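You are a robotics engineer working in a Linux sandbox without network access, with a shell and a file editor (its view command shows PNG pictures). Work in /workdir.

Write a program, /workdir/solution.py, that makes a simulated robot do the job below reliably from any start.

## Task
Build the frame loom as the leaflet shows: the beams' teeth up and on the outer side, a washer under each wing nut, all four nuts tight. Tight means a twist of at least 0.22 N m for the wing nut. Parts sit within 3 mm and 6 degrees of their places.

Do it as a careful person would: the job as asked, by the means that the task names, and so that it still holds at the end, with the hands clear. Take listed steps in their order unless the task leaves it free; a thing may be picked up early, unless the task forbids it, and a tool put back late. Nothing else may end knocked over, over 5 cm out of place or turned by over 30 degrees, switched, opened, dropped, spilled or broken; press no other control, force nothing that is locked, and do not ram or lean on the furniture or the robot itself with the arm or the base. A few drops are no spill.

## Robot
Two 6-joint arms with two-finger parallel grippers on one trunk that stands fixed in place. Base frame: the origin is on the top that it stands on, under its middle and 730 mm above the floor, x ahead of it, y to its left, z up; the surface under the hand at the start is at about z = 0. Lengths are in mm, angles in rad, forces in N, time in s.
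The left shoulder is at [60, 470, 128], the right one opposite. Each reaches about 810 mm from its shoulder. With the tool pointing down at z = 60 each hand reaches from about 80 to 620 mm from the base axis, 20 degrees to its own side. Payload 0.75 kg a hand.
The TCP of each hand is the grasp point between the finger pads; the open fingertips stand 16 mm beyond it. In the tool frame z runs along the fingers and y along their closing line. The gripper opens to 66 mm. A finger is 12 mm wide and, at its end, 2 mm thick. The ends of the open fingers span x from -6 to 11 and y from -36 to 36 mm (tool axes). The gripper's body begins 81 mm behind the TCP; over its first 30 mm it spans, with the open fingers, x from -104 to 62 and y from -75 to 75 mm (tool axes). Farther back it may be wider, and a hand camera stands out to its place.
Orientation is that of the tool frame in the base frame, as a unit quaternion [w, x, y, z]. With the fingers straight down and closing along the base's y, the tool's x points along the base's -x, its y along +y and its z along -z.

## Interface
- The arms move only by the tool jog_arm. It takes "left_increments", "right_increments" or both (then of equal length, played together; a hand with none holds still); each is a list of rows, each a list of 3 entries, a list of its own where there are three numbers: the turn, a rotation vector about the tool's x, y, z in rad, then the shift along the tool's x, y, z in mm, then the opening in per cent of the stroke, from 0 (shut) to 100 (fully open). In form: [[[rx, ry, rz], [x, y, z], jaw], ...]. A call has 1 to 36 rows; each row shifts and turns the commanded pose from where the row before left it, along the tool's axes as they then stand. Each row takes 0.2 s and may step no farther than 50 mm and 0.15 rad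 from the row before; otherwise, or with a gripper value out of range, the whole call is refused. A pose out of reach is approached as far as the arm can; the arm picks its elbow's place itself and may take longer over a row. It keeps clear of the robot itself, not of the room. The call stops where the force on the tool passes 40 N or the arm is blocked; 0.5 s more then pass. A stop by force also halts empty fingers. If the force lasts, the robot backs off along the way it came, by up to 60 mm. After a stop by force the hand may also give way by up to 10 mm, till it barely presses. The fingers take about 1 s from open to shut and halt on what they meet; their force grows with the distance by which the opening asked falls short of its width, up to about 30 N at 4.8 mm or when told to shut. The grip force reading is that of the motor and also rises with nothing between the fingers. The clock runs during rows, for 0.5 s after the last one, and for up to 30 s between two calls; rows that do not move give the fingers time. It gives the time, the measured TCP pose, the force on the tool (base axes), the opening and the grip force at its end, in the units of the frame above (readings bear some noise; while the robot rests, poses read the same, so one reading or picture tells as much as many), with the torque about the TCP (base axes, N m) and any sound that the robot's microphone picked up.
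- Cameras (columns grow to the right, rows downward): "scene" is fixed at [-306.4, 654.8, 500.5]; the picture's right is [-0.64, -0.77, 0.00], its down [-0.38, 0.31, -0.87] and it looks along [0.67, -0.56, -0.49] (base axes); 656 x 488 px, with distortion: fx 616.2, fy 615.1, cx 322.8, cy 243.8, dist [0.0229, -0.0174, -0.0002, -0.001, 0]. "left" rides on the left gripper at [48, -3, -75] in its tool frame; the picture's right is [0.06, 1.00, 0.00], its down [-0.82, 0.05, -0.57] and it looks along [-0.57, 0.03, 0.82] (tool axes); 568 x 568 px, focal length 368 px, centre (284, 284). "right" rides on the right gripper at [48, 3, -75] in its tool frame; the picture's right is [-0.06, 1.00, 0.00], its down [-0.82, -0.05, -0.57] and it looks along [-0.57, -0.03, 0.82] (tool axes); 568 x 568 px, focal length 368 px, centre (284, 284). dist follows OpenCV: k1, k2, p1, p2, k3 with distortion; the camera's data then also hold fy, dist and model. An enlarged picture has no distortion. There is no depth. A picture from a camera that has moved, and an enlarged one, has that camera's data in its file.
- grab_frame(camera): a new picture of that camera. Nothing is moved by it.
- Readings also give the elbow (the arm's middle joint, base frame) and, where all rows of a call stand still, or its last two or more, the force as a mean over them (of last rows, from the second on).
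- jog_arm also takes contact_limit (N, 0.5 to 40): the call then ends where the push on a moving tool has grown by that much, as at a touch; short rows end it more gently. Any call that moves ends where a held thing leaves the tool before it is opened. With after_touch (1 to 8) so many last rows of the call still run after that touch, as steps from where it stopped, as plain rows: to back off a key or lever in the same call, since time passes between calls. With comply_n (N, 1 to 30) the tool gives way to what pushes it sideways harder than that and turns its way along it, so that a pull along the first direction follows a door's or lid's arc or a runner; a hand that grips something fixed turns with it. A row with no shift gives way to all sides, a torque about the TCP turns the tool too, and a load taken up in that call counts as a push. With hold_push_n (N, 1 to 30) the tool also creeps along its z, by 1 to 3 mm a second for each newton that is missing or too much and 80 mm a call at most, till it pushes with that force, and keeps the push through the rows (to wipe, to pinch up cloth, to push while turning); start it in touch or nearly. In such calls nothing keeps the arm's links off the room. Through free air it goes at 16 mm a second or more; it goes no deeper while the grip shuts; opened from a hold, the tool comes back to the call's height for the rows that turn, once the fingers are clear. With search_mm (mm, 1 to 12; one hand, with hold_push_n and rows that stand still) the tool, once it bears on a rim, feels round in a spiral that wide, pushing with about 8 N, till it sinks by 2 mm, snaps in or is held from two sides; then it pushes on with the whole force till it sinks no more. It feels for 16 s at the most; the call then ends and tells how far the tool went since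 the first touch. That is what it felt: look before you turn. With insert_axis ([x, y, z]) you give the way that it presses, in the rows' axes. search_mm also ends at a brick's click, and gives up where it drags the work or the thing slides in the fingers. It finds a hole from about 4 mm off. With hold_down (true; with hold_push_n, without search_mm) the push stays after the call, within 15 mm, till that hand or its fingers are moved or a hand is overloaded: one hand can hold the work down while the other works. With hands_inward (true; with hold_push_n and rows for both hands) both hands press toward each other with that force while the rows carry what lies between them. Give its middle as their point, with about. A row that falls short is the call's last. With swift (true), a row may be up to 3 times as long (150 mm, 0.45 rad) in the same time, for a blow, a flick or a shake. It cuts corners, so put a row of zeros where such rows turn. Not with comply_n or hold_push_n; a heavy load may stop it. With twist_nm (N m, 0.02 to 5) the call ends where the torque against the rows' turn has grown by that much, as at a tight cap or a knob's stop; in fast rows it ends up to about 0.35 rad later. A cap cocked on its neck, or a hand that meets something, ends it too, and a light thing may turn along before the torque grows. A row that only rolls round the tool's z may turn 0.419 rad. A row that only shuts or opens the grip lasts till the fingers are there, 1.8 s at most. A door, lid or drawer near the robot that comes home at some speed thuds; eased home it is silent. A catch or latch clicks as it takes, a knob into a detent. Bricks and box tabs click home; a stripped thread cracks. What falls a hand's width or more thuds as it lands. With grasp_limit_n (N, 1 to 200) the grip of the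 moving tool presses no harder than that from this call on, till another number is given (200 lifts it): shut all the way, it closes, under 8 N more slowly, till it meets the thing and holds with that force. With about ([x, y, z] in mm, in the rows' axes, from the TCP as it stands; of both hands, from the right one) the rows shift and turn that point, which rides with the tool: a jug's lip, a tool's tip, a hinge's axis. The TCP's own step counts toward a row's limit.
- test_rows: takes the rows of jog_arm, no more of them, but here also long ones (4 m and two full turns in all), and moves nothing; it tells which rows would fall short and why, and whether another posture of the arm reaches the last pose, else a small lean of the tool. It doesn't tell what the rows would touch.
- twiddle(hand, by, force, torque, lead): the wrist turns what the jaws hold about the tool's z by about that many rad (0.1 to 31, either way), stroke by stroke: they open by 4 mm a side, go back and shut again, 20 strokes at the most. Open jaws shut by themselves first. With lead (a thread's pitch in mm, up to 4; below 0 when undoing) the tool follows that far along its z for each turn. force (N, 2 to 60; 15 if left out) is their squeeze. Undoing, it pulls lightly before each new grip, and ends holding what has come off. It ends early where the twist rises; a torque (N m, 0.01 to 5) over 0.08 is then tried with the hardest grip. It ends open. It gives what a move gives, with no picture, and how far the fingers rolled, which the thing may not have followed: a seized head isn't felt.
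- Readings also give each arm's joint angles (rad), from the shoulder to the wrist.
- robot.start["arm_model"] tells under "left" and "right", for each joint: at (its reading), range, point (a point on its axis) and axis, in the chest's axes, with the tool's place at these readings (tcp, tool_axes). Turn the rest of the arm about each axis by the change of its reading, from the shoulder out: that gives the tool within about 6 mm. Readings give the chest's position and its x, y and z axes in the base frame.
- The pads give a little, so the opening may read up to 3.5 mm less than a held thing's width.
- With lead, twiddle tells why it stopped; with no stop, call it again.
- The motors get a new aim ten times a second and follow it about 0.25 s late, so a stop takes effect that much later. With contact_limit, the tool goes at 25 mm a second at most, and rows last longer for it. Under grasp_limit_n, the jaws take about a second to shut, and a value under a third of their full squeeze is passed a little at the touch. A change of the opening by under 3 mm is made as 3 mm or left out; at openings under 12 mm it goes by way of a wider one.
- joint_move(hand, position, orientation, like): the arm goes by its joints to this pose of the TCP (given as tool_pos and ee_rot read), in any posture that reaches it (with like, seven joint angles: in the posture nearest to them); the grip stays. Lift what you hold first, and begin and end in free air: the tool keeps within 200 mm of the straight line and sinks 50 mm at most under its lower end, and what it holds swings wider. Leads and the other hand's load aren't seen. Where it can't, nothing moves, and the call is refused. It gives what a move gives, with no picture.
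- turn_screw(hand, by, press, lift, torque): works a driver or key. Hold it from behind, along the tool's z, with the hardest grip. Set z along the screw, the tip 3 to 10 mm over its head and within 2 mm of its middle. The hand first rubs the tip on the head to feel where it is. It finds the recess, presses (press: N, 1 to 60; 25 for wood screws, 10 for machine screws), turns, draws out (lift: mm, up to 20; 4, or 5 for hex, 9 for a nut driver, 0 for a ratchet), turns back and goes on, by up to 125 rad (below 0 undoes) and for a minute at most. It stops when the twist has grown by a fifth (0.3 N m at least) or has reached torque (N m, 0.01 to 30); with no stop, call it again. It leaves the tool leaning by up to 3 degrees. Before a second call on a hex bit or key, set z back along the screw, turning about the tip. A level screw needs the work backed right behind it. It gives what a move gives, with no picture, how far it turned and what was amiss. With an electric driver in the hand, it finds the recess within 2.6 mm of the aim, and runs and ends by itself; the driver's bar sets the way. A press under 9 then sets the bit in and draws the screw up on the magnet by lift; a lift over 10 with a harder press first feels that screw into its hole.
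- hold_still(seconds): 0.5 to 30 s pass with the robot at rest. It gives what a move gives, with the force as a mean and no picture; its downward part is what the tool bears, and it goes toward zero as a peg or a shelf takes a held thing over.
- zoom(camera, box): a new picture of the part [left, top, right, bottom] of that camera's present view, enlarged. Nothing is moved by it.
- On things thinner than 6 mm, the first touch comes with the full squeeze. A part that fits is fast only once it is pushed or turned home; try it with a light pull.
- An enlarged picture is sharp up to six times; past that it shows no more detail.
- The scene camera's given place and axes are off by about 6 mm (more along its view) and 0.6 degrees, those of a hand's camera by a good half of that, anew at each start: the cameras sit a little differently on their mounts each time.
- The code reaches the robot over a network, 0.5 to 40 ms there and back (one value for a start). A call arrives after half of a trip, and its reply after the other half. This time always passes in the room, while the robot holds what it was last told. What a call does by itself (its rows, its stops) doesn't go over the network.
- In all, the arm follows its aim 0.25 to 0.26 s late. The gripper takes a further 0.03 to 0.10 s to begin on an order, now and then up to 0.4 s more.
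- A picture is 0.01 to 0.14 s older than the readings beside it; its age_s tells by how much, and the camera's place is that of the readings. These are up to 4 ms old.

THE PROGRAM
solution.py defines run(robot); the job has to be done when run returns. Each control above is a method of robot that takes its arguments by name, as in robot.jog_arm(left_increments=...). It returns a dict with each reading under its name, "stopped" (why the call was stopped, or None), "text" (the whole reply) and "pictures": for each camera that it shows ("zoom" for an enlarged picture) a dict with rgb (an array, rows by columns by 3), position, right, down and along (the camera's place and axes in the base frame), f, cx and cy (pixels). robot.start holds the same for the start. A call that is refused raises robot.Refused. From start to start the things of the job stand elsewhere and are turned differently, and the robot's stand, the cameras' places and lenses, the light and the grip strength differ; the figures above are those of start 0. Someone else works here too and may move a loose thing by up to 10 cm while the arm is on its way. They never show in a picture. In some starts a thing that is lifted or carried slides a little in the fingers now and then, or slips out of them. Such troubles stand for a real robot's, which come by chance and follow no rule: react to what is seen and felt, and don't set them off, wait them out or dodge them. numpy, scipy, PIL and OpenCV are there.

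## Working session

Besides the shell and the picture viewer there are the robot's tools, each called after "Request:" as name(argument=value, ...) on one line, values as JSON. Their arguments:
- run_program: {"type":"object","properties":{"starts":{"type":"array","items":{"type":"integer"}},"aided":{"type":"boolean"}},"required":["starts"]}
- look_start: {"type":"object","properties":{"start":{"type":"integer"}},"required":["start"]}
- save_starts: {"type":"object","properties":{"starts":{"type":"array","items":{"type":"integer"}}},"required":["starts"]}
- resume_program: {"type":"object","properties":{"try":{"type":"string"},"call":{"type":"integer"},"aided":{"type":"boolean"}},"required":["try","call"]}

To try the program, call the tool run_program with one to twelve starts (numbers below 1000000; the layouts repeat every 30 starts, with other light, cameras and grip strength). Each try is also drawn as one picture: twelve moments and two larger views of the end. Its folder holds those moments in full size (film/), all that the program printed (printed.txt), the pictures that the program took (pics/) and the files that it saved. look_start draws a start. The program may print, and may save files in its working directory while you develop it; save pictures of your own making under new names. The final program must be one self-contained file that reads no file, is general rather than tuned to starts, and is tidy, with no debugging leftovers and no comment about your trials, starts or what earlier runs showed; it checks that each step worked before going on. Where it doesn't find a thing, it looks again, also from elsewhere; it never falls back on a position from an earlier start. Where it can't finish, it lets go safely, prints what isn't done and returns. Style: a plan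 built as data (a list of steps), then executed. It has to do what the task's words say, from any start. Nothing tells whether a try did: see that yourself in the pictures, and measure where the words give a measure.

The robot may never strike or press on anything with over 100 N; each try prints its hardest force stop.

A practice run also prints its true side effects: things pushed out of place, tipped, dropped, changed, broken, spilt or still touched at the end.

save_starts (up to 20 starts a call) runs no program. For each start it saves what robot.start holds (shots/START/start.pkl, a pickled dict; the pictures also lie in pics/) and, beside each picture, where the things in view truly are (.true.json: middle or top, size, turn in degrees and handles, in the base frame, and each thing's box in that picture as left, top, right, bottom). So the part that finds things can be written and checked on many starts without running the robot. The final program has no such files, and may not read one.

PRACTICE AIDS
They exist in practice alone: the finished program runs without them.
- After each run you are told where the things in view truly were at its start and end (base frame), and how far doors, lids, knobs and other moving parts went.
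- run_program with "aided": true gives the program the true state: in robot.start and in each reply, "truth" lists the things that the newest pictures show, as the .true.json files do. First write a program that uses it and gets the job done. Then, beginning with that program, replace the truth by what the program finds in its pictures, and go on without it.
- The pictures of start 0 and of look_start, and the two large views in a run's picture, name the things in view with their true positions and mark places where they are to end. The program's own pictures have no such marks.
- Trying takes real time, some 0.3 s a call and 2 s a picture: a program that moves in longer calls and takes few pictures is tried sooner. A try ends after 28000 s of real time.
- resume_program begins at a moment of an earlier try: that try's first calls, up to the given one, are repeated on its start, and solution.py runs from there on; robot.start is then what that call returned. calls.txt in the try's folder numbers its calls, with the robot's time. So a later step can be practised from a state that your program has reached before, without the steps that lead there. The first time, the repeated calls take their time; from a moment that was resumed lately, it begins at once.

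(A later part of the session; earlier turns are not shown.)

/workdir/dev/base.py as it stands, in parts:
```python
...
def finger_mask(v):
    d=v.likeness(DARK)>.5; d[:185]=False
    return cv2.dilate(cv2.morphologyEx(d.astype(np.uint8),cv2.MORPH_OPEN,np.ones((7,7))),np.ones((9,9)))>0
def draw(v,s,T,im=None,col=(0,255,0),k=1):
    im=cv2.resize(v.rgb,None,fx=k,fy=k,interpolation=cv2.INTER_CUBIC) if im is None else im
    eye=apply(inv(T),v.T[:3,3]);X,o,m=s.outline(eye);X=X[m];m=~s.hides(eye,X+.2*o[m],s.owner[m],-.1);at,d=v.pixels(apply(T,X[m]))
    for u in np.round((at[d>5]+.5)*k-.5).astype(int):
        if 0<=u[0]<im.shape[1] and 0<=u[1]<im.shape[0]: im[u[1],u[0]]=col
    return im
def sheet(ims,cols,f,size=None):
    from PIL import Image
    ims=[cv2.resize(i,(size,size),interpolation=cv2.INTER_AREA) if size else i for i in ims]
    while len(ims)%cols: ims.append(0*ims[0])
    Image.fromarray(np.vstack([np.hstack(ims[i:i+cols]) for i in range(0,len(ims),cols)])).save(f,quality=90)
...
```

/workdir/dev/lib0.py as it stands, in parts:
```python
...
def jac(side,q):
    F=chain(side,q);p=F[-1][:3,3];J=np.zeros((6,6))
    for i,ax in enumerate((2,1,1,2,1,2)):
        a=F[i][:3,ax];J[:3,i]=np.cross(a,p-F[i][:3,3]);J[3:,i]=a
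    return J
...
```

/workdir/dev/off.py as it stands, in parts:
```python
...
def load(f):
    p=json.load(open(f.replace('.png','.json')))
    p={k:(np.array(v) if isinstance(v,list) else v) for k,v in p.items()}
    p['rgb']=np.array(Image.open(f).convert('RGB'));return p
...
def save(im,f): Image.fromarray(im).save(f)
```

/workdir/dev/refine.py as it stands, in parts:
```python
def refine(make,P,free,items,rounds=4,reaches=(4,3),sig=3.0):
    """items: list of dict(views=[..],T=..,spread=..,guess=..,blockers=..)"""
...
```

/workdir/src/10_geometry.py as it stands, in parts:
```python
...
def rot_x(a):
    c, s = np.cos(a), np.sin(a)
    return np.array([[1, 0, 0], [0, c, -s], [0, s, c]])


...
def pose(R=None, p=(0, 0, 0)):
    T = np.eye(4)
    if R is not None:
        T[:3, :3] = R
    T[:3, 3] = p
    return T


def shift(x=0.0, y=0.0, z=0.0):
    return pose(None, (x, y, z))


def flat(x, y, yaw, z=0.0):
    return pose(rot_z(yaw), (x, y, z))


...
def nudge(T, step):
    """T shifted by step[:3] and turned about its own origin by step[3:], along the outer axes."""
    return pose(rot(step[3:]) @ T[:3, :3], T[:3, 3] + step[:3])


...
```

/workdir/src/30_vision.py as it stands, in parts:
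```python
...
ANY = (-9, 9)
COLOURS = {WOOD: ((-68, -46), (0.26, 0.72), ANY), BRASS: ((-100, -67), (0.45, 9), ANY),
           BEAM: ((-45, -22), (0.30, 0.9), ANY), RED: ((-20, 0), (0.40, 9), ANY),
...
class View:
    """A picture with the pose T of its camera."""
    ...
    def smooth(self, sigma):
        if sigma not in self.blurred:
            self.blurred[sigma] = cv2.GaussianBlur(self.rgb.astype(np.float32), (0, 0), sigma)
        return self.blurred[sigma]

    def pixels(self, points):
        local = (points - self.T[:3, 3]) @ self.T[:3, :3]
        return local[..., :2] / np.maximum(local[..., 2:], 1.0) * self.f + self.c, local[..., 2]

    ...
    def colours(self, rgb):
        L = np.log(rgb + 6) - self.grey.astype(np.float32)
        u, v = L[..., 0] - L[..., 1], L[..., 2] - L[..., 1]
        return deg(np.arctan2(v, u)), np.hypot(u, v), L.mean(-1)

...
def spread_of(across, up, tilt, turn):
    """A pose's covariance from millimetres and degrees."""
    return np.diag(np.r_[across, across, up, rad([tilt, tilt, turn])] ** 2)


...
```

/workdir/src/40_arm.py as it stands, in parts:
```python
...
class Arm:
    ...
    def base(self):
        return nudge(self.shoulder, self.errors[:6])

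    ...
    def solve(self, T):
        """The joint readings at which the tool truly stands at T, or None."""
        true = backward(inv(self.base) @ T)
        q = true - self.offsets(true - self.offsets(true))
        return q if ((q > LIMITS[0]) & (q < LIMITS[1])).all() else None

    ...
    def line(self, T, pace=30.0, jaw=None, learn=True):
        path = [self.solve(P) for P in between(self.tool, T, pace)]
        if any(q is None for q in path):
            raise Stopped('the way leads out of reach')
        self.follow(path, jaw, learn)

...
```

```bash
cd /workdir; cat > dev/t16.py <<'E'
exec(open('/workdir/dev/base.py').read())
from lib0 import jac
out=sum((pickle.load(open(f,'rb')) for f in sorted(glob.glob('runs/011*/out.pkl'))),[])
out=[o for o in out if o['mode'] in (0,1,2,4,5)]
Q=np.array([o['Q'][:,0] for o in out]);C=np.array([o['Q'][:,1] for o in out]);J=np.array([jac('left',c[4]) for c in C]);J[:,:3]/=1000
def sim(seed,w,lam,tp,tr,sub,minit=0):
    W=J*np.array([1,1,1,w,w,w])[:,None];A=W.transpose(0,2,1)@W;M=np.linalg.solve(A+lam**2*np.eye(6),A)
    c=C[:,0].copy();R=[c.copy()]
    for k in range(1,9):
        if seed: c=Q[:,k-1].copy()
        for s in range(1,sub+1):
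            t=C[:,k-1]+(C[:,k]-C[:,k-1])*s/sub
            for it in range(12):
                e=(J@(t-c)[...,None])[...,0];go=(norm(e[:,:3],axis=1)>tp)|(norm(e[:,3:],axis=1)>tr)|(it<minit)
                c=c+go[:,None]*(M@(t-c)[...,None])[...,0]
        R.append(c.copy())
    return np.stack(R,1)
def score(R):
    d=(np.diff(R,axis=1)-np.diff(Q,axis=1))[:,1:];return deg(np.sqrt((d**2).mean((0,1))))
print('exact',score(C),'still',score(C*0))
res=[]
for seed in (0,1):
  for w in (.05,.1,.2,.4,1):
    for lam in (.003,.01,.03,.06,.1,.2):
      for tp in (.0002,.0005,.001,.0015,.002):
        for tr in (.003,.005,.01,.02):
          for sub in (1,2):
            s=score(sim(seed,w,lam,tp,tr,sub));res.append((s[3]+s[4],seed,w,lam,tp,tr,sub,s))
res.sort(key=lambda r:r[0])
for r in res[:10]: print(r[1:-1],r[-1].round(3).tolist())
for r in [r for r in res if r[1]==1][:4]: print(r[1:-1],r[-1].round(3).tolist())
for r in [r for r in res if r[1]==0][:4]: print(r[1:-1],r[-1].round(3).tolist())
# response size against commanded size
dp=norm((J[:,None]@np.diff(C,axis=1)[...,None])[...,:3,0],axis=-1)[:,1:]*1000;dw=deg(norm(np.diff(Q,axis=1)[:,1:,3:5],axis=-1))
for lo in np.arange(0,2.5,.25):
    k=(dp>=lo)&(dp<lo+.25);print(lo,k.sum(),np.percentile(dw[k],[10,30,50,70,90]) if k.any() else '')
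E
python dev/t16.py
```

```text
exact [0.07 0.09 0.15 0.08 0.15 0.1 ] still [0.05 0.11 0.18 0.09 0.23 0.1 ]
(0, 0.4, 0.2, 0.0002, 0.003, 2) [0.068, 0.091, 0.142, 0.077, 0.147, 0.094]
(0, 0.4, 0.2, 0.0002, 0.005, 2) [0.068, 0.091, 0.142, 0.077, 0.147, 0.094]
(0, 0.4, 0.2, 0.0002, 0.01, 2) [0.068, 0.091, 0.142, 0.077, 0.147, 0.094]
(0, 0.4, 0.2, 0.0002, 0.02, 2) [0.068, 0.091, 0.142, 0.077, 0.147, 0.094]
(1, 0.4, 0.1, 0.0002, 0.003, 2) [0.068, 0.091, 0.143, 0.078, 0.148, 0.095]
(1, 0.4, 0.1, 0.0002, 0.005, 2) [0.068, 0.091, 0.143, 0.078, 0.148, 0.095]
(1, 0.4, 0.1, 0.0002, 0.01, 2) [0.068, 0.091, 0.143, 0.078, 0.148, 0.095]
(1, 0.4, 0.1, 0.0002, 0.02, 2) [0.068, 0.091, 0.143, 0.078, 0.148, 0.095]
(0, 0.1, 0.03, 0.0002, 0.003, 2) [0.068, 0.091, 0.142, 0.079, 0.147, 0.094]
(0, 0.1, 0.03, 0.0002, 0.005, 2) [0.068, 0.091, 0.142, 0.079, 0.147, 0.094]
(1, 0.4, 0.1, 0.0002, 0.003, 2) [0.068, 0.091, 0.143, 0.078, 0.148, 0.095]
(1, 0.4, 0.1, 0.0002, 0.005, 2) [0.068, 0.091, 0.143, 0.078, 0.148, 0.095]
(1, 0.4, 0.1, 0.0002, 0.01, 2) [0.068, 0.091, 0.143, 0.078, 0.148, 0.095]
(1, 0.4, 0.1, 0.0002, 0.02, 2) [0.068, 0.091, 0.143, 0.078, 0.148, 0.095]
(0, 0.4, 0.2, 0.0002, 0.003, 2) [0.068, 0.091, 0.142, 0.077, 0.147, 0.094]
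(0, 0.4, 0.2, 0.0002, 0.005, 2) [0.068, 0.091, 0.142, 0.077, 0.147, 0.094]
(0, 0.4, 0.2, 0.0002, 0.01, 2) [0.068, 0.091, 0.142, 0.077, 0.147, 0.094]
(0, 0.4, 0.2, 0.0002, 0.02, 2) [0.068, 0.091, 0.142, 0.077, 0.147, 0.094]
0.0 26 [0.02 0.03 0.08 0.11 0.16]
0.25 76 [0.01 0.03 0.05 0.12 0.19]
0.5 63 [0.02 0.06 0.13 0.22 0.41]
0.75 52 [0.03 0.06 0.11 0.22 0.3 ]
1.0 43 [0.04 0.1  0.17 0.26 0.51]
1.25 30 [0.04 0.11 0.15 0.23 0.37]
1.5 101 [0.16 0.23 0.28 0.31 0.39]
1.75 14 [0.05 0.13 0.18 0.22 0.36]
2.0 5 [0.27 0.38 0.38 0.43 0.51]
2.25 3 [0.11 0.11 0.11 0.2  0.29]
```

```bash
cd /workdir; cat > dev/t17.py <<'E'
exec(open('/workdir/dev/base.py').read())
def loadviews(run,tag):
    out=[]
    for d in pickle.load(open(f'/workdir/runs/{run}/views.pkl','rb')):
        if d['tag']==tag:
            v=View(dict(rgb=cv2.imdecode(d['rgb'],1),f=d['f'],cx=d['c'][0]+.5,cy=d['c'][1]+.5),d['T'],d['grey']);v.d=d;v.tool=d['tool'];out.append(v)
    return out
if __name__=='__main__':
    V=loadviews('010_start22','hand')+loadviews('010_start12','hand')
    sheet([v.rgb for v in V],3,'tmp/a.jpg')
    V=loadviews('010_start22','wing nut')[:6]+loadviews('010_start22','heddle block')+loadviews('010_start22','heddle bar')[:3]+loadviews('010_start22','washer')[:3]
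    sheet([v.rgb for v in V],6,'tmp/b.jpg',320)
E
python dev/t17.py
```

```text
(no output)
```

View /workdir/tmp/a.jpg

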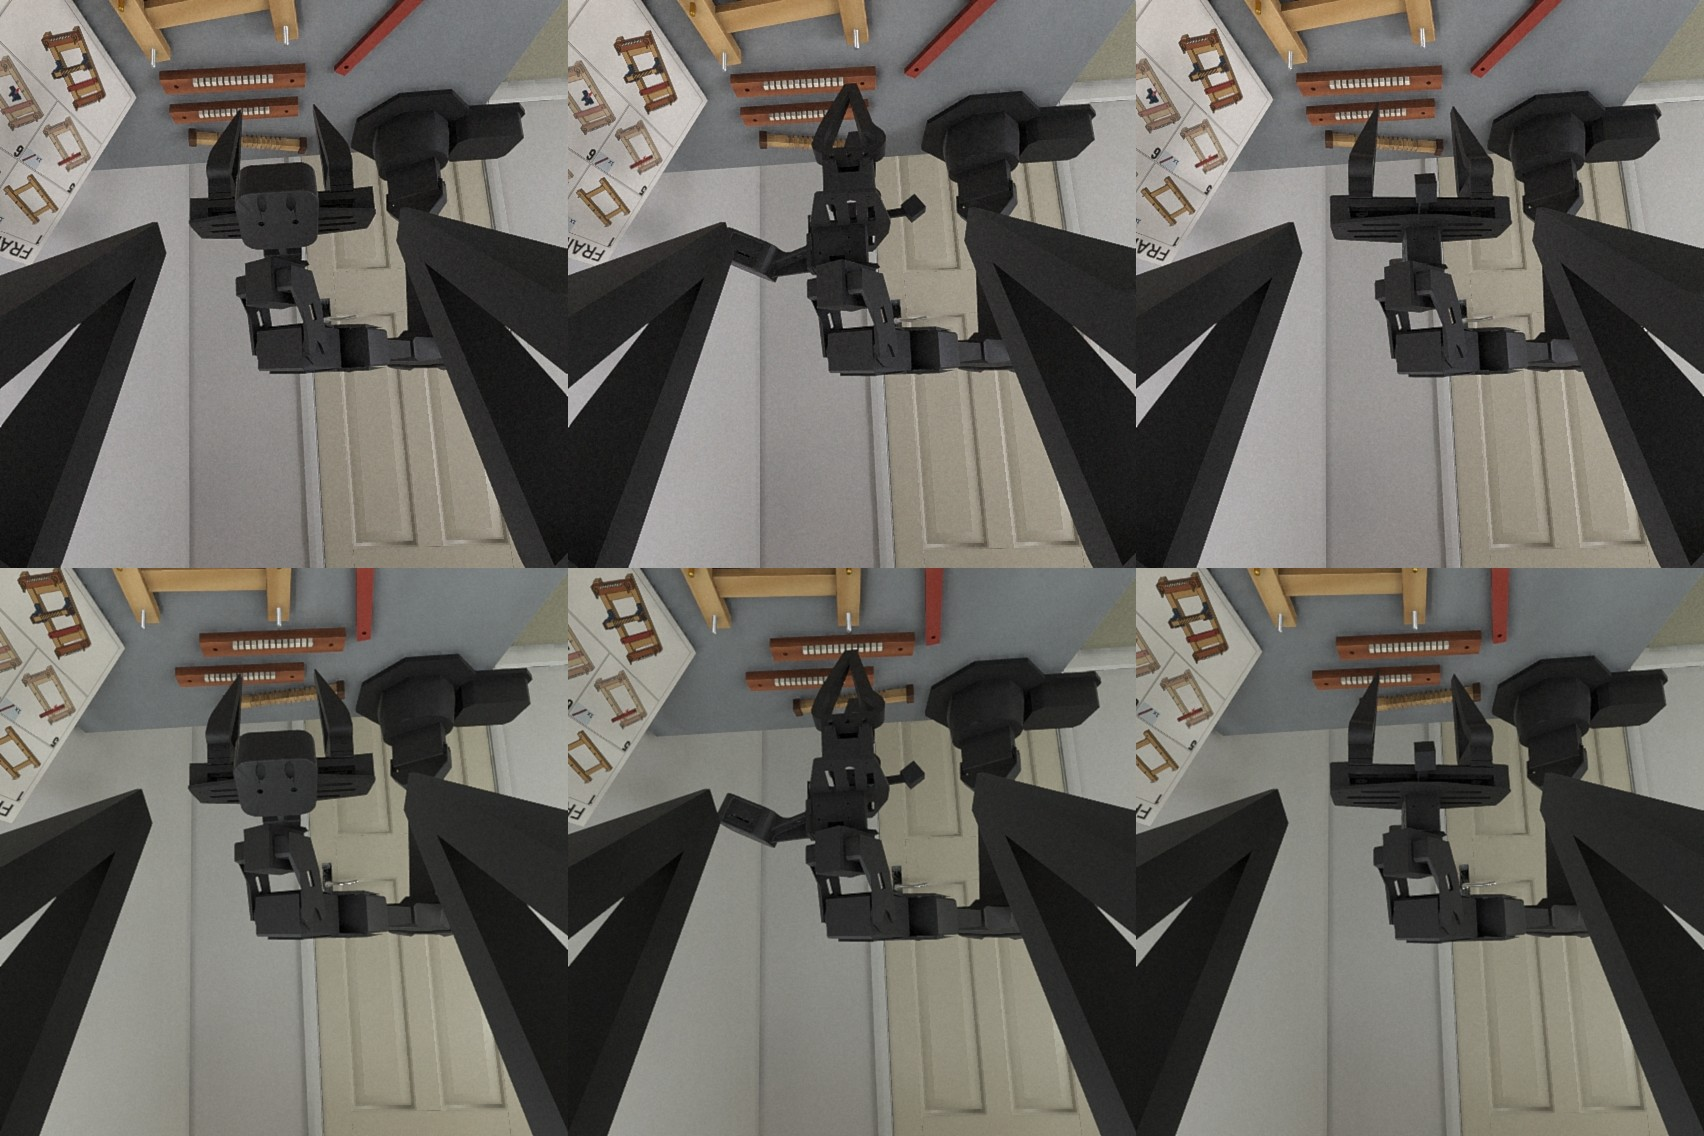

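View /workdir/tmp/b.jpg

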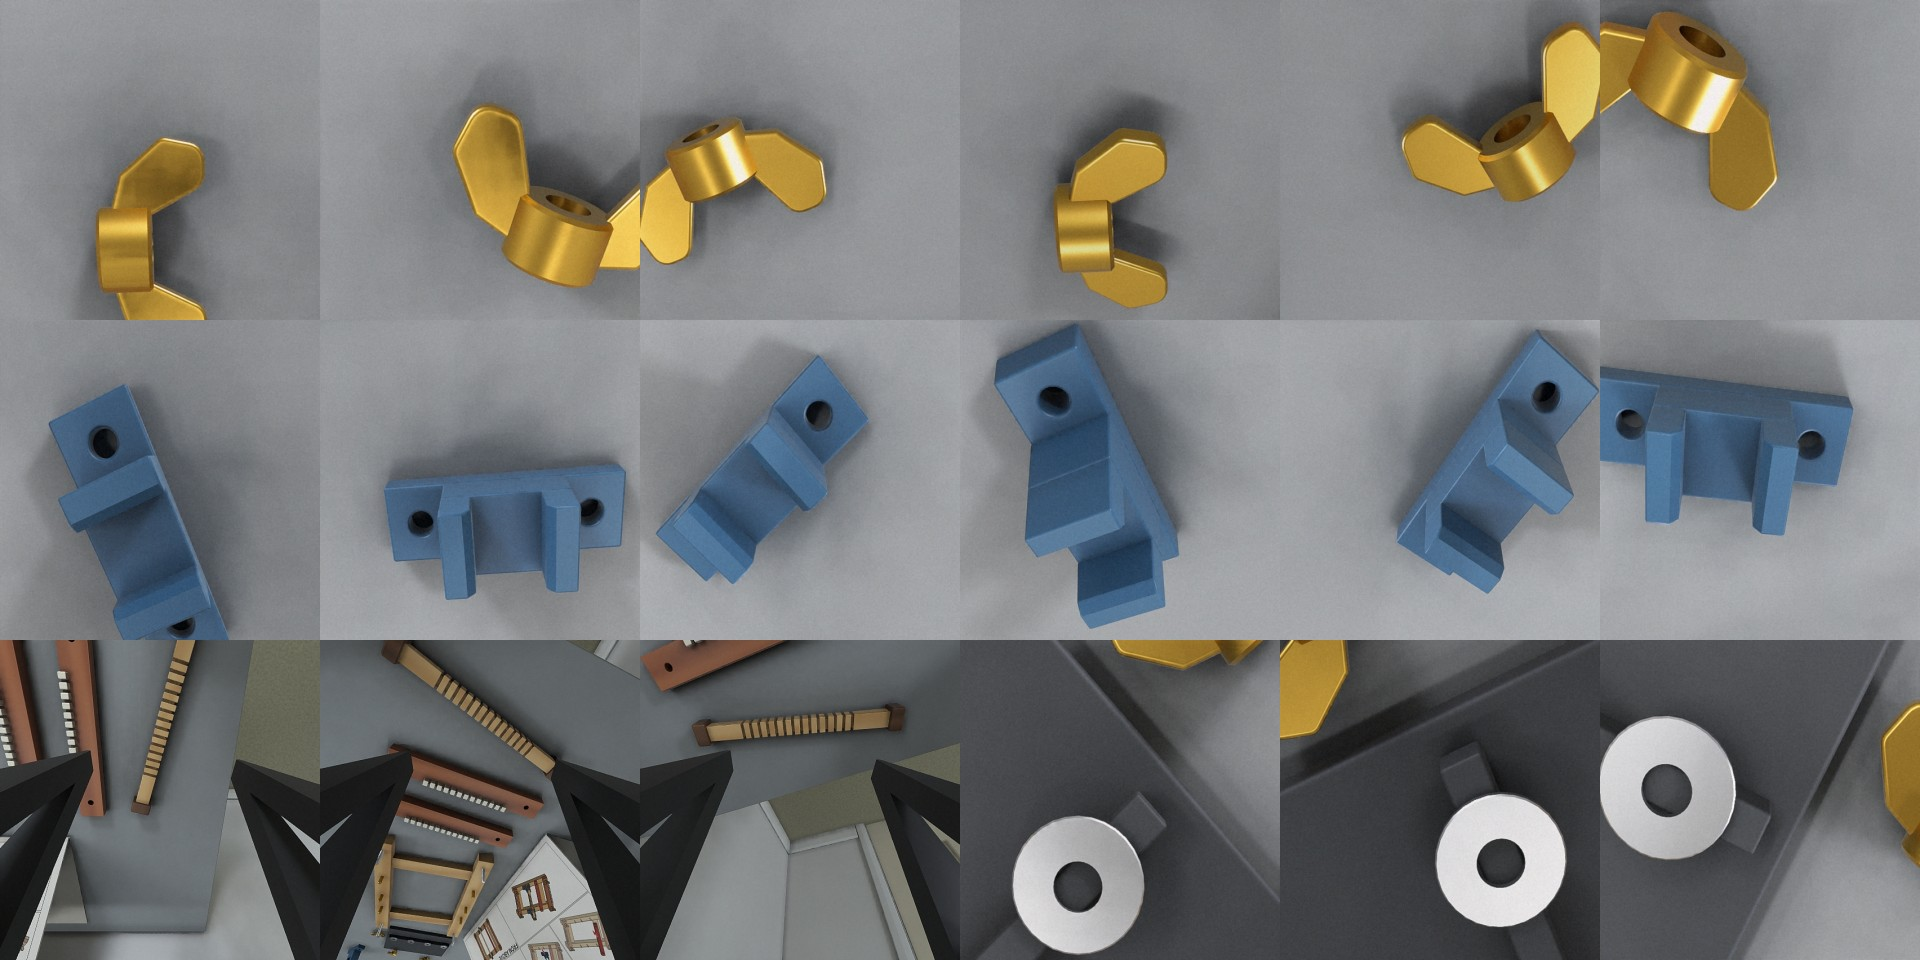

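```bash
cd /workdir; cat > dev/t18.py <<'E'
exec(open('/workdir/dev/t17.py').read().split("if __name__")[0]);exec(open('/workdir/dev/refine.py').read())
from PIL import Image
def rectify(v,O,u,w,W,H,s):
    a,b=np.meshgrid(np.arange(W*s)/s-W/2,np.arange(H*s)/s-H+30)
    im=cv2.remap(v.rgb,v.pixels(O+a[...,None]*u+b[...,None]*w)[0].astype(np.float32),None,cv2.INTER_CUBIC);im=(255*(im/255)**.55).astype(np.uint8);o=im.copy()
    for x in range(-W//2,W//2,10): cv2.line(o,((x+W//2)*s,0),((x+W//2)*s,H*s),(255,0,0) if x%50==0 else (0,200,255))
    for z in range(30-H,30,10): cv2.line(o,(0,(z+H-30)*s),(W*s,(z+H-30)*s),(255,0,0) if z%50==0 else (0,200,255))
    return cv2.addWeighted(im,.7,o,.3,0)
V=loadviews('010_start12','hand');ims=[]
for v,ax in zip(V,(1,0,1)):
    T=v.d['other'];ims.append(rectify(v,T[:3,3],T[:3,ax],T[:3,2],240,270,3))
Image.fromarray(np.hstack(ims[1:])).save('tmp/a.jpg',quality=90)
NAMES={'warp beam':'beam','lease stick':'stick','heddle bar':'bar','heddle block':'block','wing nut':'nut','washer':'washer','parts board':'board'}
FREE=dict(beam='W L H hr tx pitch tw tl th bev',stick='W L H hr bev',bar='W H c0 c1 cw',block='L W b o f i i2 h2 H hx hr bev',washer='r h hr',board='W L H',nut='r h t bev '+' '.join(f'x{i} z{i}' for i in range(1,6))+' z0 z6')
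PAR['nut'].update(h=9,x0=6,z0=3.5,x1=11,z1=4.5,x2=17.5,z2=12,x3=17.2,z3=15.5,x4=15,z4=17.8,x5=11.5,z5=17.8,x6=6,z6=9);PAR['block'].update(f=22,bev=.4)
ims=[]
for name in sys.argv[1:]:
    k=NAMES[name];items=[];s=S(k)
    for run,F0 in (('010_start12',flat(374,100,rad(-94))),('010_start22',flat(378,88,rad(-84))),('010_start6',flat(353,128,rad(-96)))):
        F=[d for d in pickle.load(open(f'runs/{run}/views.pkl','rb')) if d['tag']=='cal'][0]['F'];groups={}
        for v in loadviews(run,name): groups.setdefault(tuple(v.d['truth']['centre']),[]).append(v)
        for c,vs in groups.items():
            t=vs[0].d['truth'];G=F@inv(F0)@flat(c[0],c[1],rad(t['yaw']),t['foot_top_z'][0])
            if k in('beam','stick','bar'):
                for v in vs: v.blocked=finger_mask(v)
            H=[G,G@flat(0,0,np.pi)]
            if k=='nut': H=[g@shift(z=7)@pose(rot_x(np.pi/2))@shift(z=-9) for g in H]
            if k=='beam': H+=[shift(-90)@g for g in H]
            sp=spread_of(5,2,20 if k=='nut' else .5,5);R=[]
            for g in H:
                r=fit(s,g,sp,vs,[100,70,40,40,24,15,8,6] if k in('nut','washer','block') else [24,15,8,4])
                if r: R.append((r['count'],r['T']))
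            T=max(R,key=lambda r:r[0])[1]
            for v in vs:
                sp=spread_of(.25,.25,3 if k=='nut' else .15,.5);r=fit(s,T,sp,[v],[15,8,4])
                if r and r['share']>(.25 if k=='nut' else .4): items.append(dict(views=[v],T=r['T'],guess=T,spread=sp,grp=(run,c)))
    print(name,len(items));P=PAR[k]
    for rnd in range(3):
        P=refine(globals()[k+'_shape'],P,FREE[k].split(),items,1,(15,8) if rnd==0 and k in('nut','block') else (5,4))
        for g in {o['grp'] for o in items}:
            I=[o for o in items if o['grp']==g];T=nudge(I[0]['T'],np.mean([gap(I[0]['T'],o['T']) for o in I],0))
            for o in I: o['guess']=T
    P=refine(globals()[k+'_shape'],P,FREE[k].split(),items,2)
    print('   z,tilt',[(round(o['T'][2,3],1),round(deg(np.arccos(o['T'][2,2])),1)) for o in items[::4]])
    s=S(k,**P);ims+=[draw(o['views'][0],s,o['T']) for o in items[1:len(items):max(1,len(items)//3)][:3]]
sheet(ims,3,'tmp/b.jpg')
E
python dev/t18.py "wing nut" "heddle block" washer 2>&1 | sed 's/np.float64//g'
```

```text
wing nut 22
rms,share [0.73 0.32] r=7.00 h=9.01 t=3.19 bev=0.80 x1=11.40 z1=4.50 x2=17.50 z2=11.94 x3=16.87 z3=15.67 x4=15.04 z4=17.80 x5=11.18 z5=17.84 z0=3.17 z6=9.00
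rms,share [0.65 0.39] r=7.02 h=9.00 t=3.19 bev=0.87 x1=11.60 z1=4.53 x2=17.50 z2=11.94 x3=16.76 z3=15.80 x4=15.04 z4=17.82 x5=11.06 z5=17.85 z0=2.98 z6=8.94
rms,share [0.58 0.42] r=7.03 h=9.00 t=3.20 bev=0.91 x1=11.72 z1=4.56 x2=17.49 z2=11.92 x3=16.68 z3=15.93 x4=15.01 z4=17.86 x5=10.97 z5=17.87 z0=2.87 z6=8.89
rms,share [0.54 0.43] r=7.03 h=9.01 t=3.21 bev=0.94 x1=11.76 z1=4.57 x2=17.48 z2=11.91 x3=16.62 z3=16.01 x4=15.00 z4=17.88 x5=10.91 z5=17.89 z0=2.83 z6=8.86
rms,share [0.52 0.43] r=7.03 h=9.02 t=3.23 bev=0.96 x1=11.76 z1=4.56 x2=17.47 z2=11.90 x3=16.59 z3=16.07 x4=14.98 z4=17.90 x5=10.87 z5=17.89 z0=2.82 z6=8.84
   z,tilt [((4.5), (87.3)), ((4.7), (89.7)), ((5.1), (94.8)), ((5.7), (91.2)), ((5.6), (90.8)), ((12.9), (89.0))]
heddle block 12
rms,share [0.65 0.53] L=63.96 W=20.02 b=8.61 o=16.01 f=23.49 i=8.58 i2=11.41 h2=35.62 H=39.92 hx=23.09 hr=3.48 bev=0.39
rms,share [0.47 0.64] L=63.96 W=20.01 b=8.73 o=16.01 f=23.88 i=8.61 i2=10.55 h2=36.19 H=39.97 hx=23.10 hr=3.48 bev=0.47
rms,share [0.39 0.66] L=63.98 W=20.01 b=8.76 o=16.01 f=23.95 i=8.62 i2=10.47 h2=36.55 H=39.99 hx=23.11 hr=3.48 bev=0.50
rms,share [0.37 0.66] L=63.99 W=20.01 b=8.77 o=16.01 f=23.98 i=8.61 i2=10.45 h2=36.70 H=40.01 hx=23.11 hr=3.48 bev=0.51
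rms,share [0.35 0.65] L=63.99 W=20.02 b=8.78 o=16.01 f=24.00 i=8.61 i2=10.45 h2=36.83 H=40.04 hx=23.11 hr=3.48 bev=0.52
   z,tilt [((-1.6), (0.1)), ((-1.6), (0.1)), ((-1.9), (0.2))]
washer 12
rms,share [0.65 0.77] r=8.96 h=1.62 hr=3.32
rms,share [0.58 0.85] r=8.93 h=1.63 hr=3.33
rms,share [0.55 0.86] r=8.92 h=1.64 hr=3.34
rms,share [0.55 0.87] r=8.92 h=1.64 hr=3.34
rms,share [0.54 0.87] r=8.92 h=1.64 hr=3.34
   z,tilt [((14.0), (0.6)), ((13.1), (0.5)), ((13.2), (0.7))]
```

View /workdir/tmp/a.jpg

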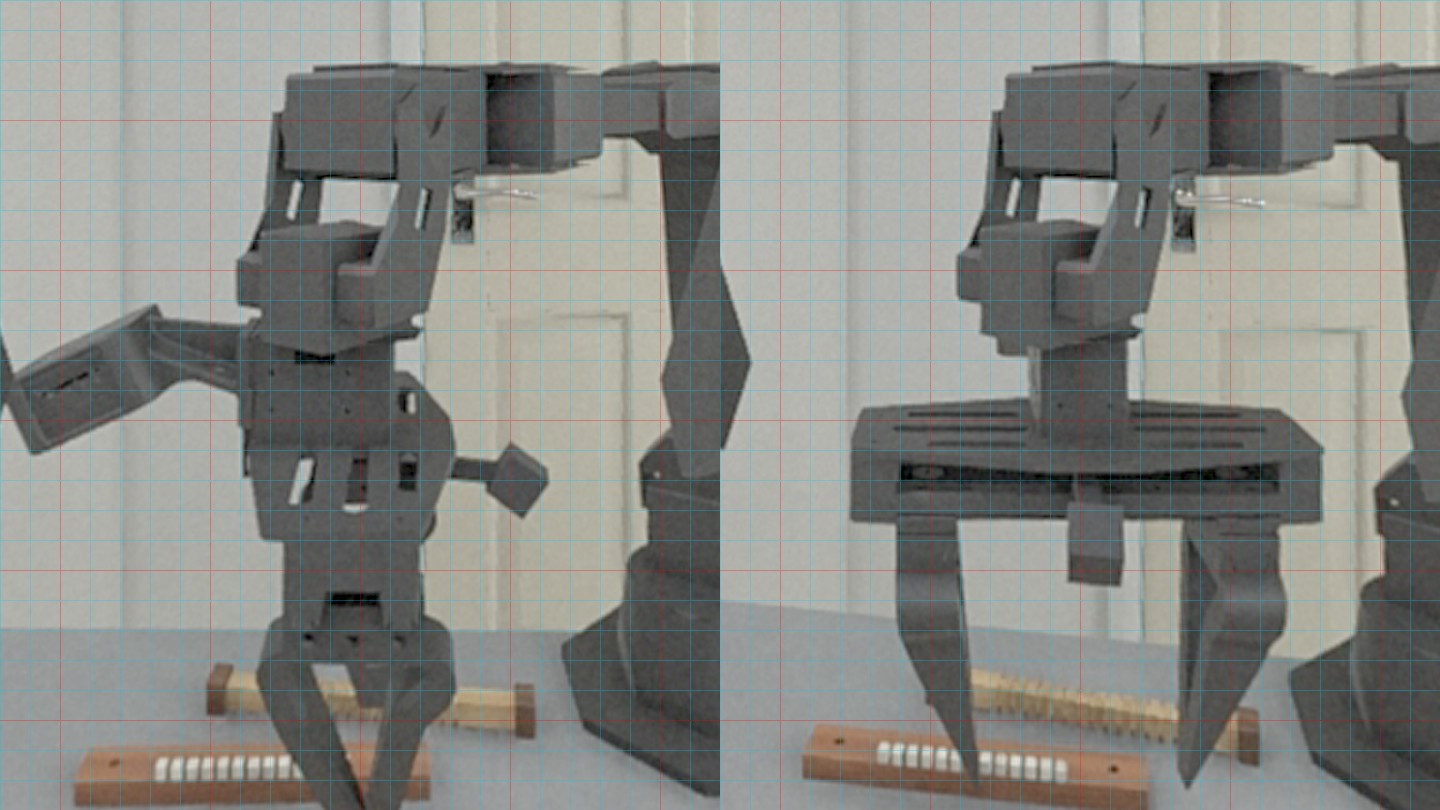

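View /workdir/tmp/b.jpg

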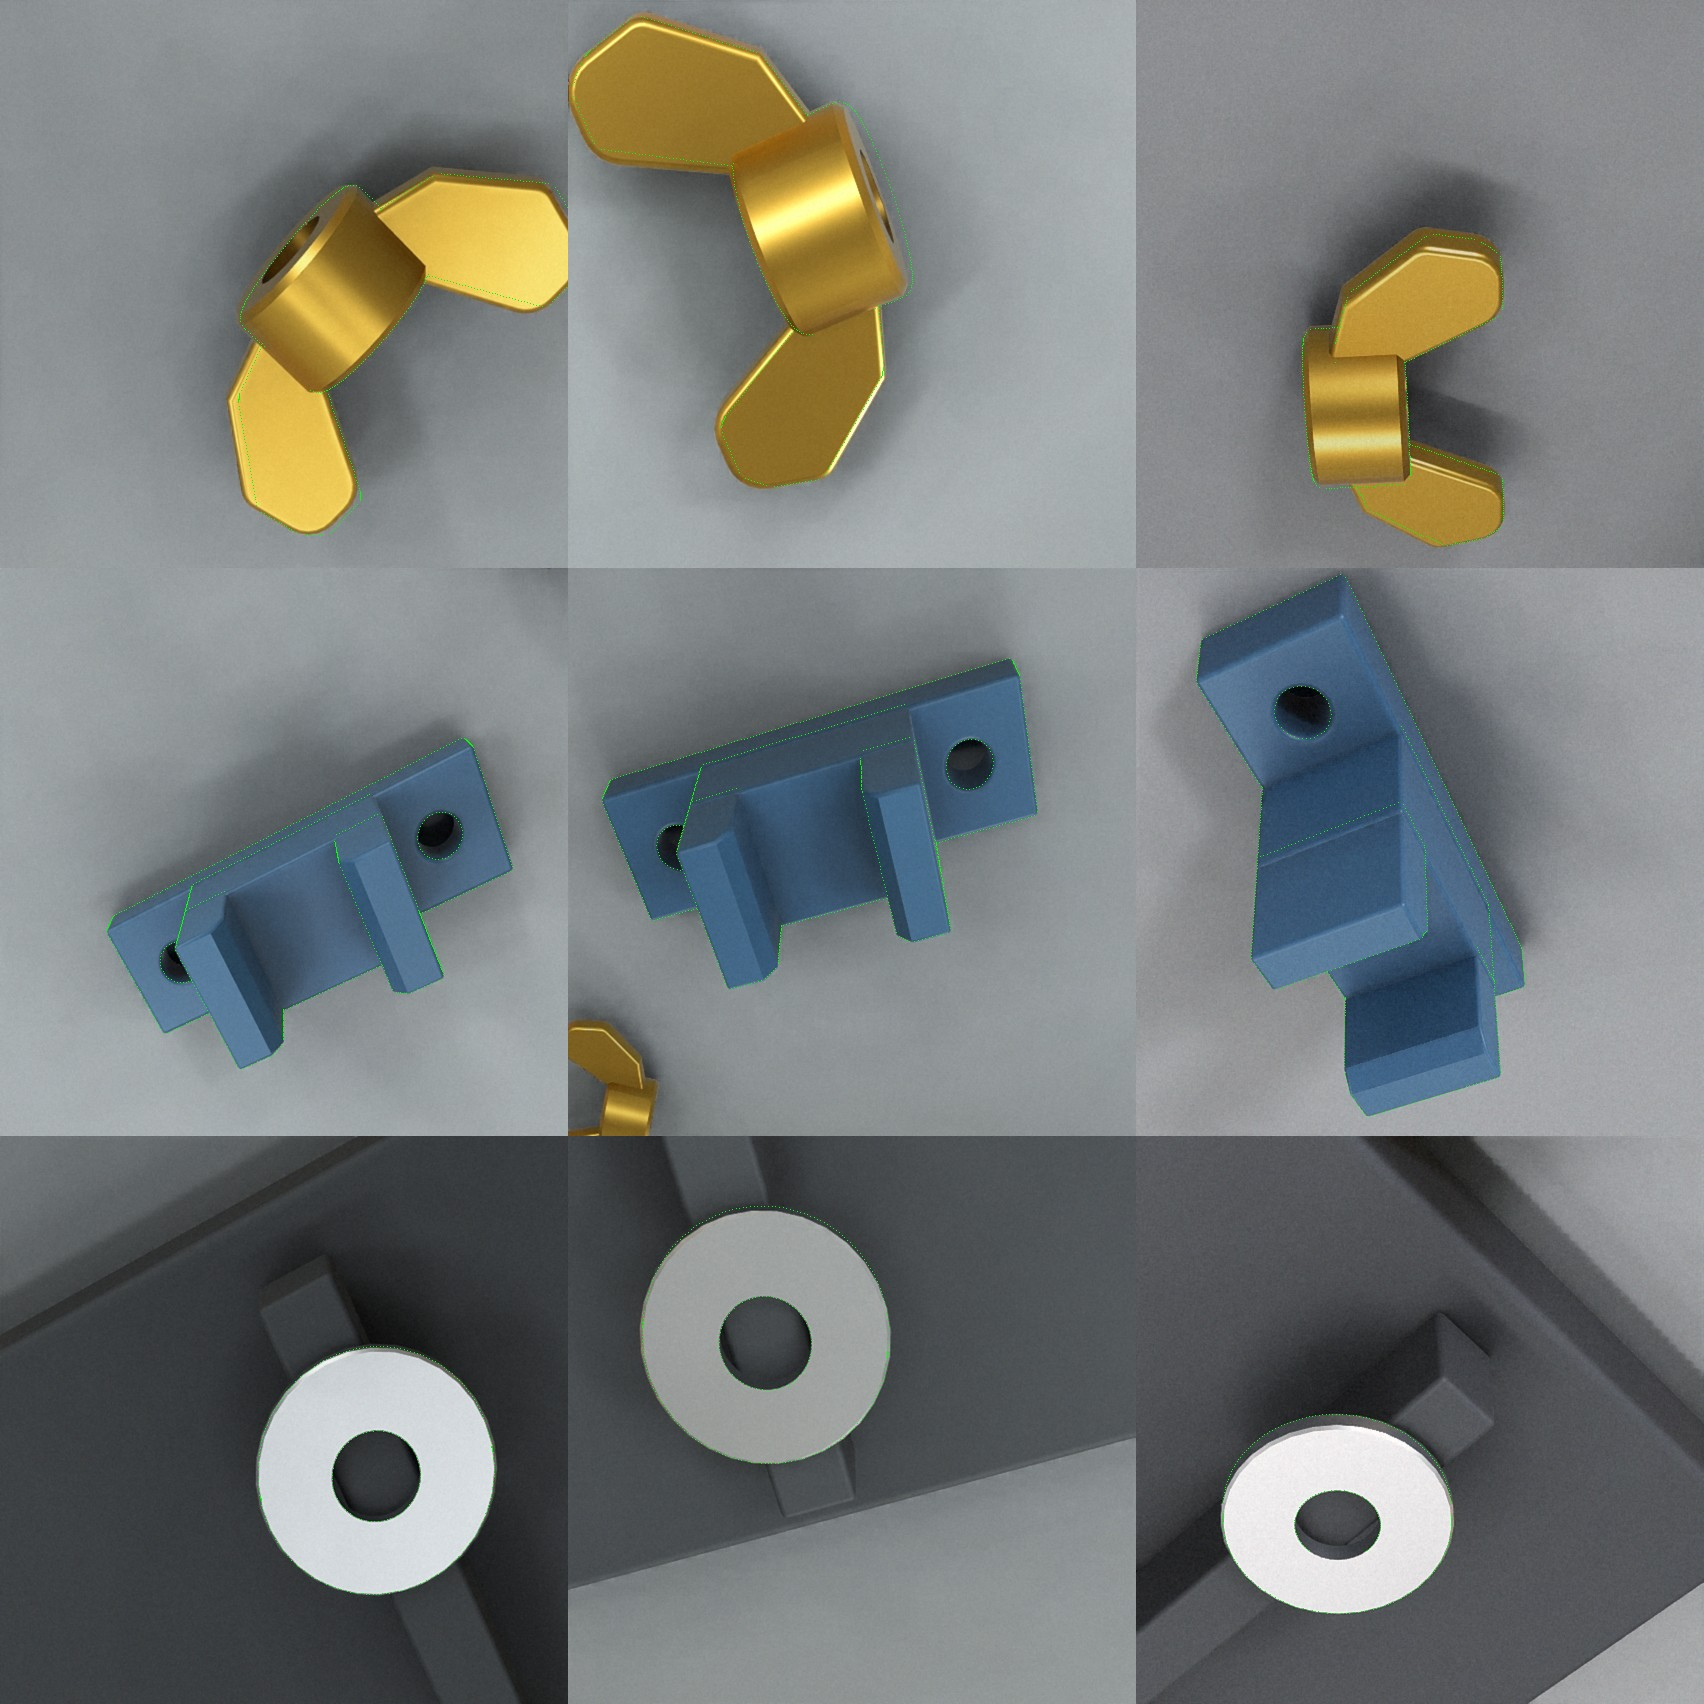

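```bash
cd /workdir; python - <<'E'
s=open('src/30_vision.py').read()
s=s.replace("BRASS: ((-100, -67), (0.45, 9), ANY)","BRASS: ((-100, -58), (0.62, 9), ANY)")
open('src/30_vision.py','w').write(s)
s=open('dev/t18.py').read()
s=s.replace("x0=6,z0=3.5,x1=11,z1=4.5,x2=17.5,z2=12,x3=17.2,z3=15.5,x4=15,z4=17.8,x5=11.5,z5=17.8,x6=6,z6=9)","x0=6,z0=2.8,x1=12,z1=4.4,x2=17.8,z2=12,x3=16.6,z3=16.4,x4=14.5,z4=18,x5=10.5,z5=18,x6=5,z6=8.5,t=3.2,bev=.8,wb=.9)").replace("' z0 z6'","' z0 x6 wb'")
open('dev/t18.py','w').write(s)
E
cat > dev/t19.py <<'E'
exec(open('/workdir/dev/t17.py').read().split("if __name__")[0])
for run in ('010_start12','010_start22'):
  for tag in ('wing nut','heddle bar','warp beam','frame'):
    H=[]
    for v in loadviews(run,tag):
        h,s,l=v.colours(v.smooth(1.0));k=(s>.3)&(h<-20)&(h>-120)
        H.append(np.c_[h[k],s[k]])
    H=np.vstack(H);C=np.histogram2d(H[:,1],H[:,0],[[.3,.4,.5,.6,.7,.8,1,1.3,3],np.arange(-90,-19,5)])[0]
    if tag in('wing nut','frame'): print(run,tag,np.arange(-90,-19,5));print((C/C.sum()*1000).round().astype(int))
E
python dev/t19.py; python dev/t18.py "wing nut" "warp beam" "lease stick" "heddle bar" 2>&1 | sed 's/np.float64//g' | awk '!/^rms/ || ++n%5==0'
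```

```text
010_start12 wing nut [-90 -85 -80 -75 -70 -65 -60 -55 -50 -45 -40 -35 -30 -25 -20]
[[  1   0   0   0   3  11   3   1   0   0   0   0   0   0]
 [  1   0   1   0  10   6   1   0   0   0   0   0   0   0]
 [  1   4   1   1   9   3   1   0   0   0   0   0   0   0]
 [  1   7  29   6   9   3   0   0   0   0   0   0   0   0]
 [  0   1  35  13   7   1   0   0   0   0   0   0   0   0]
 [  0   0 273 412  11   0   0   0   0   0   0   0   0   0]
 [  0   0   6 106   3   0   0   0   0   0   0   0   0   0]
 [  0   0   1  17   1   0   0   0   0   0   0   0   0   0]]
010_start12 frame [-90 -85 -80 -75 -70 -65 -60 -55 -50 -45 -40 -35 -30 -25 -20]
[[  0   0   0   0   0  25 175  43   2   1   2   3   3   2]
 [  0   0   0   0   0  28 505  85   1   1   3   6   3   0]
 [  0   0   0   0   1   1  33   2   0   1  15  26   4   0]
 [  0   0   0   0   1   1   1   0   0   1   8   2   0   0]
 [  0   0   0   1   1   1   0   0   0   0   0   0   0   0]
 [  0   0   0   3   1   1   0   0   0   0   0   0   0   0]
 [  0   0   0   2   2   0   0   0   0   0   0   0   0   0]
 [  0   0   0   3   0   0   0   0   0   0   0   0   0   0]]
010_start22 wing nut [-90 -85 -80 -75 -70 -65 -60 -55 -50 -45 -40 -35 -30 -25 -20]
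[[  6   1   1   1   8   8   2   0   0   0   0   0   0   0]
 [ 19   6   1   3  12   5   1   0   0   0   0   0   0   0]
 [  1  18   3   6  16   4   0   0   0   0   0   0   0   0]
 [  0  13  15  10  10   6   0   0   0   0   0   0   0   0]
 [  0   0  65  14   7   7   0   0   0   0   0   0   0   0]
 [  0   0 443 171  10   0   0   0   0   0   0   0   0   0]
 [  0   0  24  62   5   0   0   0   0   0   0   0   0   0]
 [  0   0   2  10   3   0   0   0   0   0   0   0   0   0]]
010_start22 frame [-90 -85 -80 -75 -70 -65 -60 -55 -50 -45 -40 -35 -30 -25 -20]
[[  0   0   0   0   1  21 222  59   5   1   2   3   3   2]
 [  0   0   0   0   1  43 402 119   1   1   2   7   5   1]
 [  0   0   0   1   1   2  10   2   0   0  11  25   9   0]
 [  0   0   0   1   1   1   1   0   0   0   2   1   0   0]
 [  0   0   0   2   1   1   0   0   0   0   0   0   0   0]
 [  0   0   1  12   1   1   0   0   0   0   0   0   0   0]
 [  0   0   1   4   2   0   0   0   0   0   0   0   0   0]
 [  0   0   0   3   0   0   0   0   0   0   0   0   0   0]]
wing nut 24
rms,share [0.54 0.6 ] r=6.95 h=8.97 t=4.33 bev=0.71 x1=11.99 z1=4.29 x2=17.55 z2=11.35 x3=16.49 z3=16.34 x4=14.61 z4=17.97 x5=10.13 z5=17.85 z0=2.54 x6=5.34 wb=1.49
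   z,tilt [((5.1), (92.5)), ((5.0), (89.4)), ((4.8), (89.7)), ((6.0), (93.8)), ((5.6), (96.2)), ((13.4), (90.0))]
warp beam 18
rms,share [0.39 0.84] W=29.99 L=209.56 H=14.99 hr=3.40 tx=10.86 pitch=9.01 tw=7.34 tl=5.65 th=22.64 bev=0.25
   z,tilt [((-0.8), (0.8)), ((-1.0), (0.8)), ((-0.6), (0.5)), ((-0.6), (1.0)), ((-0.6), (1.0))]
lease stick 18
rms,share [0.2  0.95] W=19.88 L=199.95 H=8.92 hr=3.39 bev=0.65
   z,tilt [((-1.5), (0.0)), ((-1.6), (0.0)), ((-1.8), (0.3)), ((-1.3), (0.3)), ((-1.3), (0.3))]
heddle bar 18
rms,share [0.33 0.89] W=16.14 H=17.09 c0=98.35 c1=111.59 cw=23.80
   z,tilt [((-4.1), (0.3)), ((-3.9), (0.4)), ((-3.6), (1.7)), ((-4.3), (0.2)), ((-4.1), (0.1))]
```

View /workdir/tmp/b.jpg

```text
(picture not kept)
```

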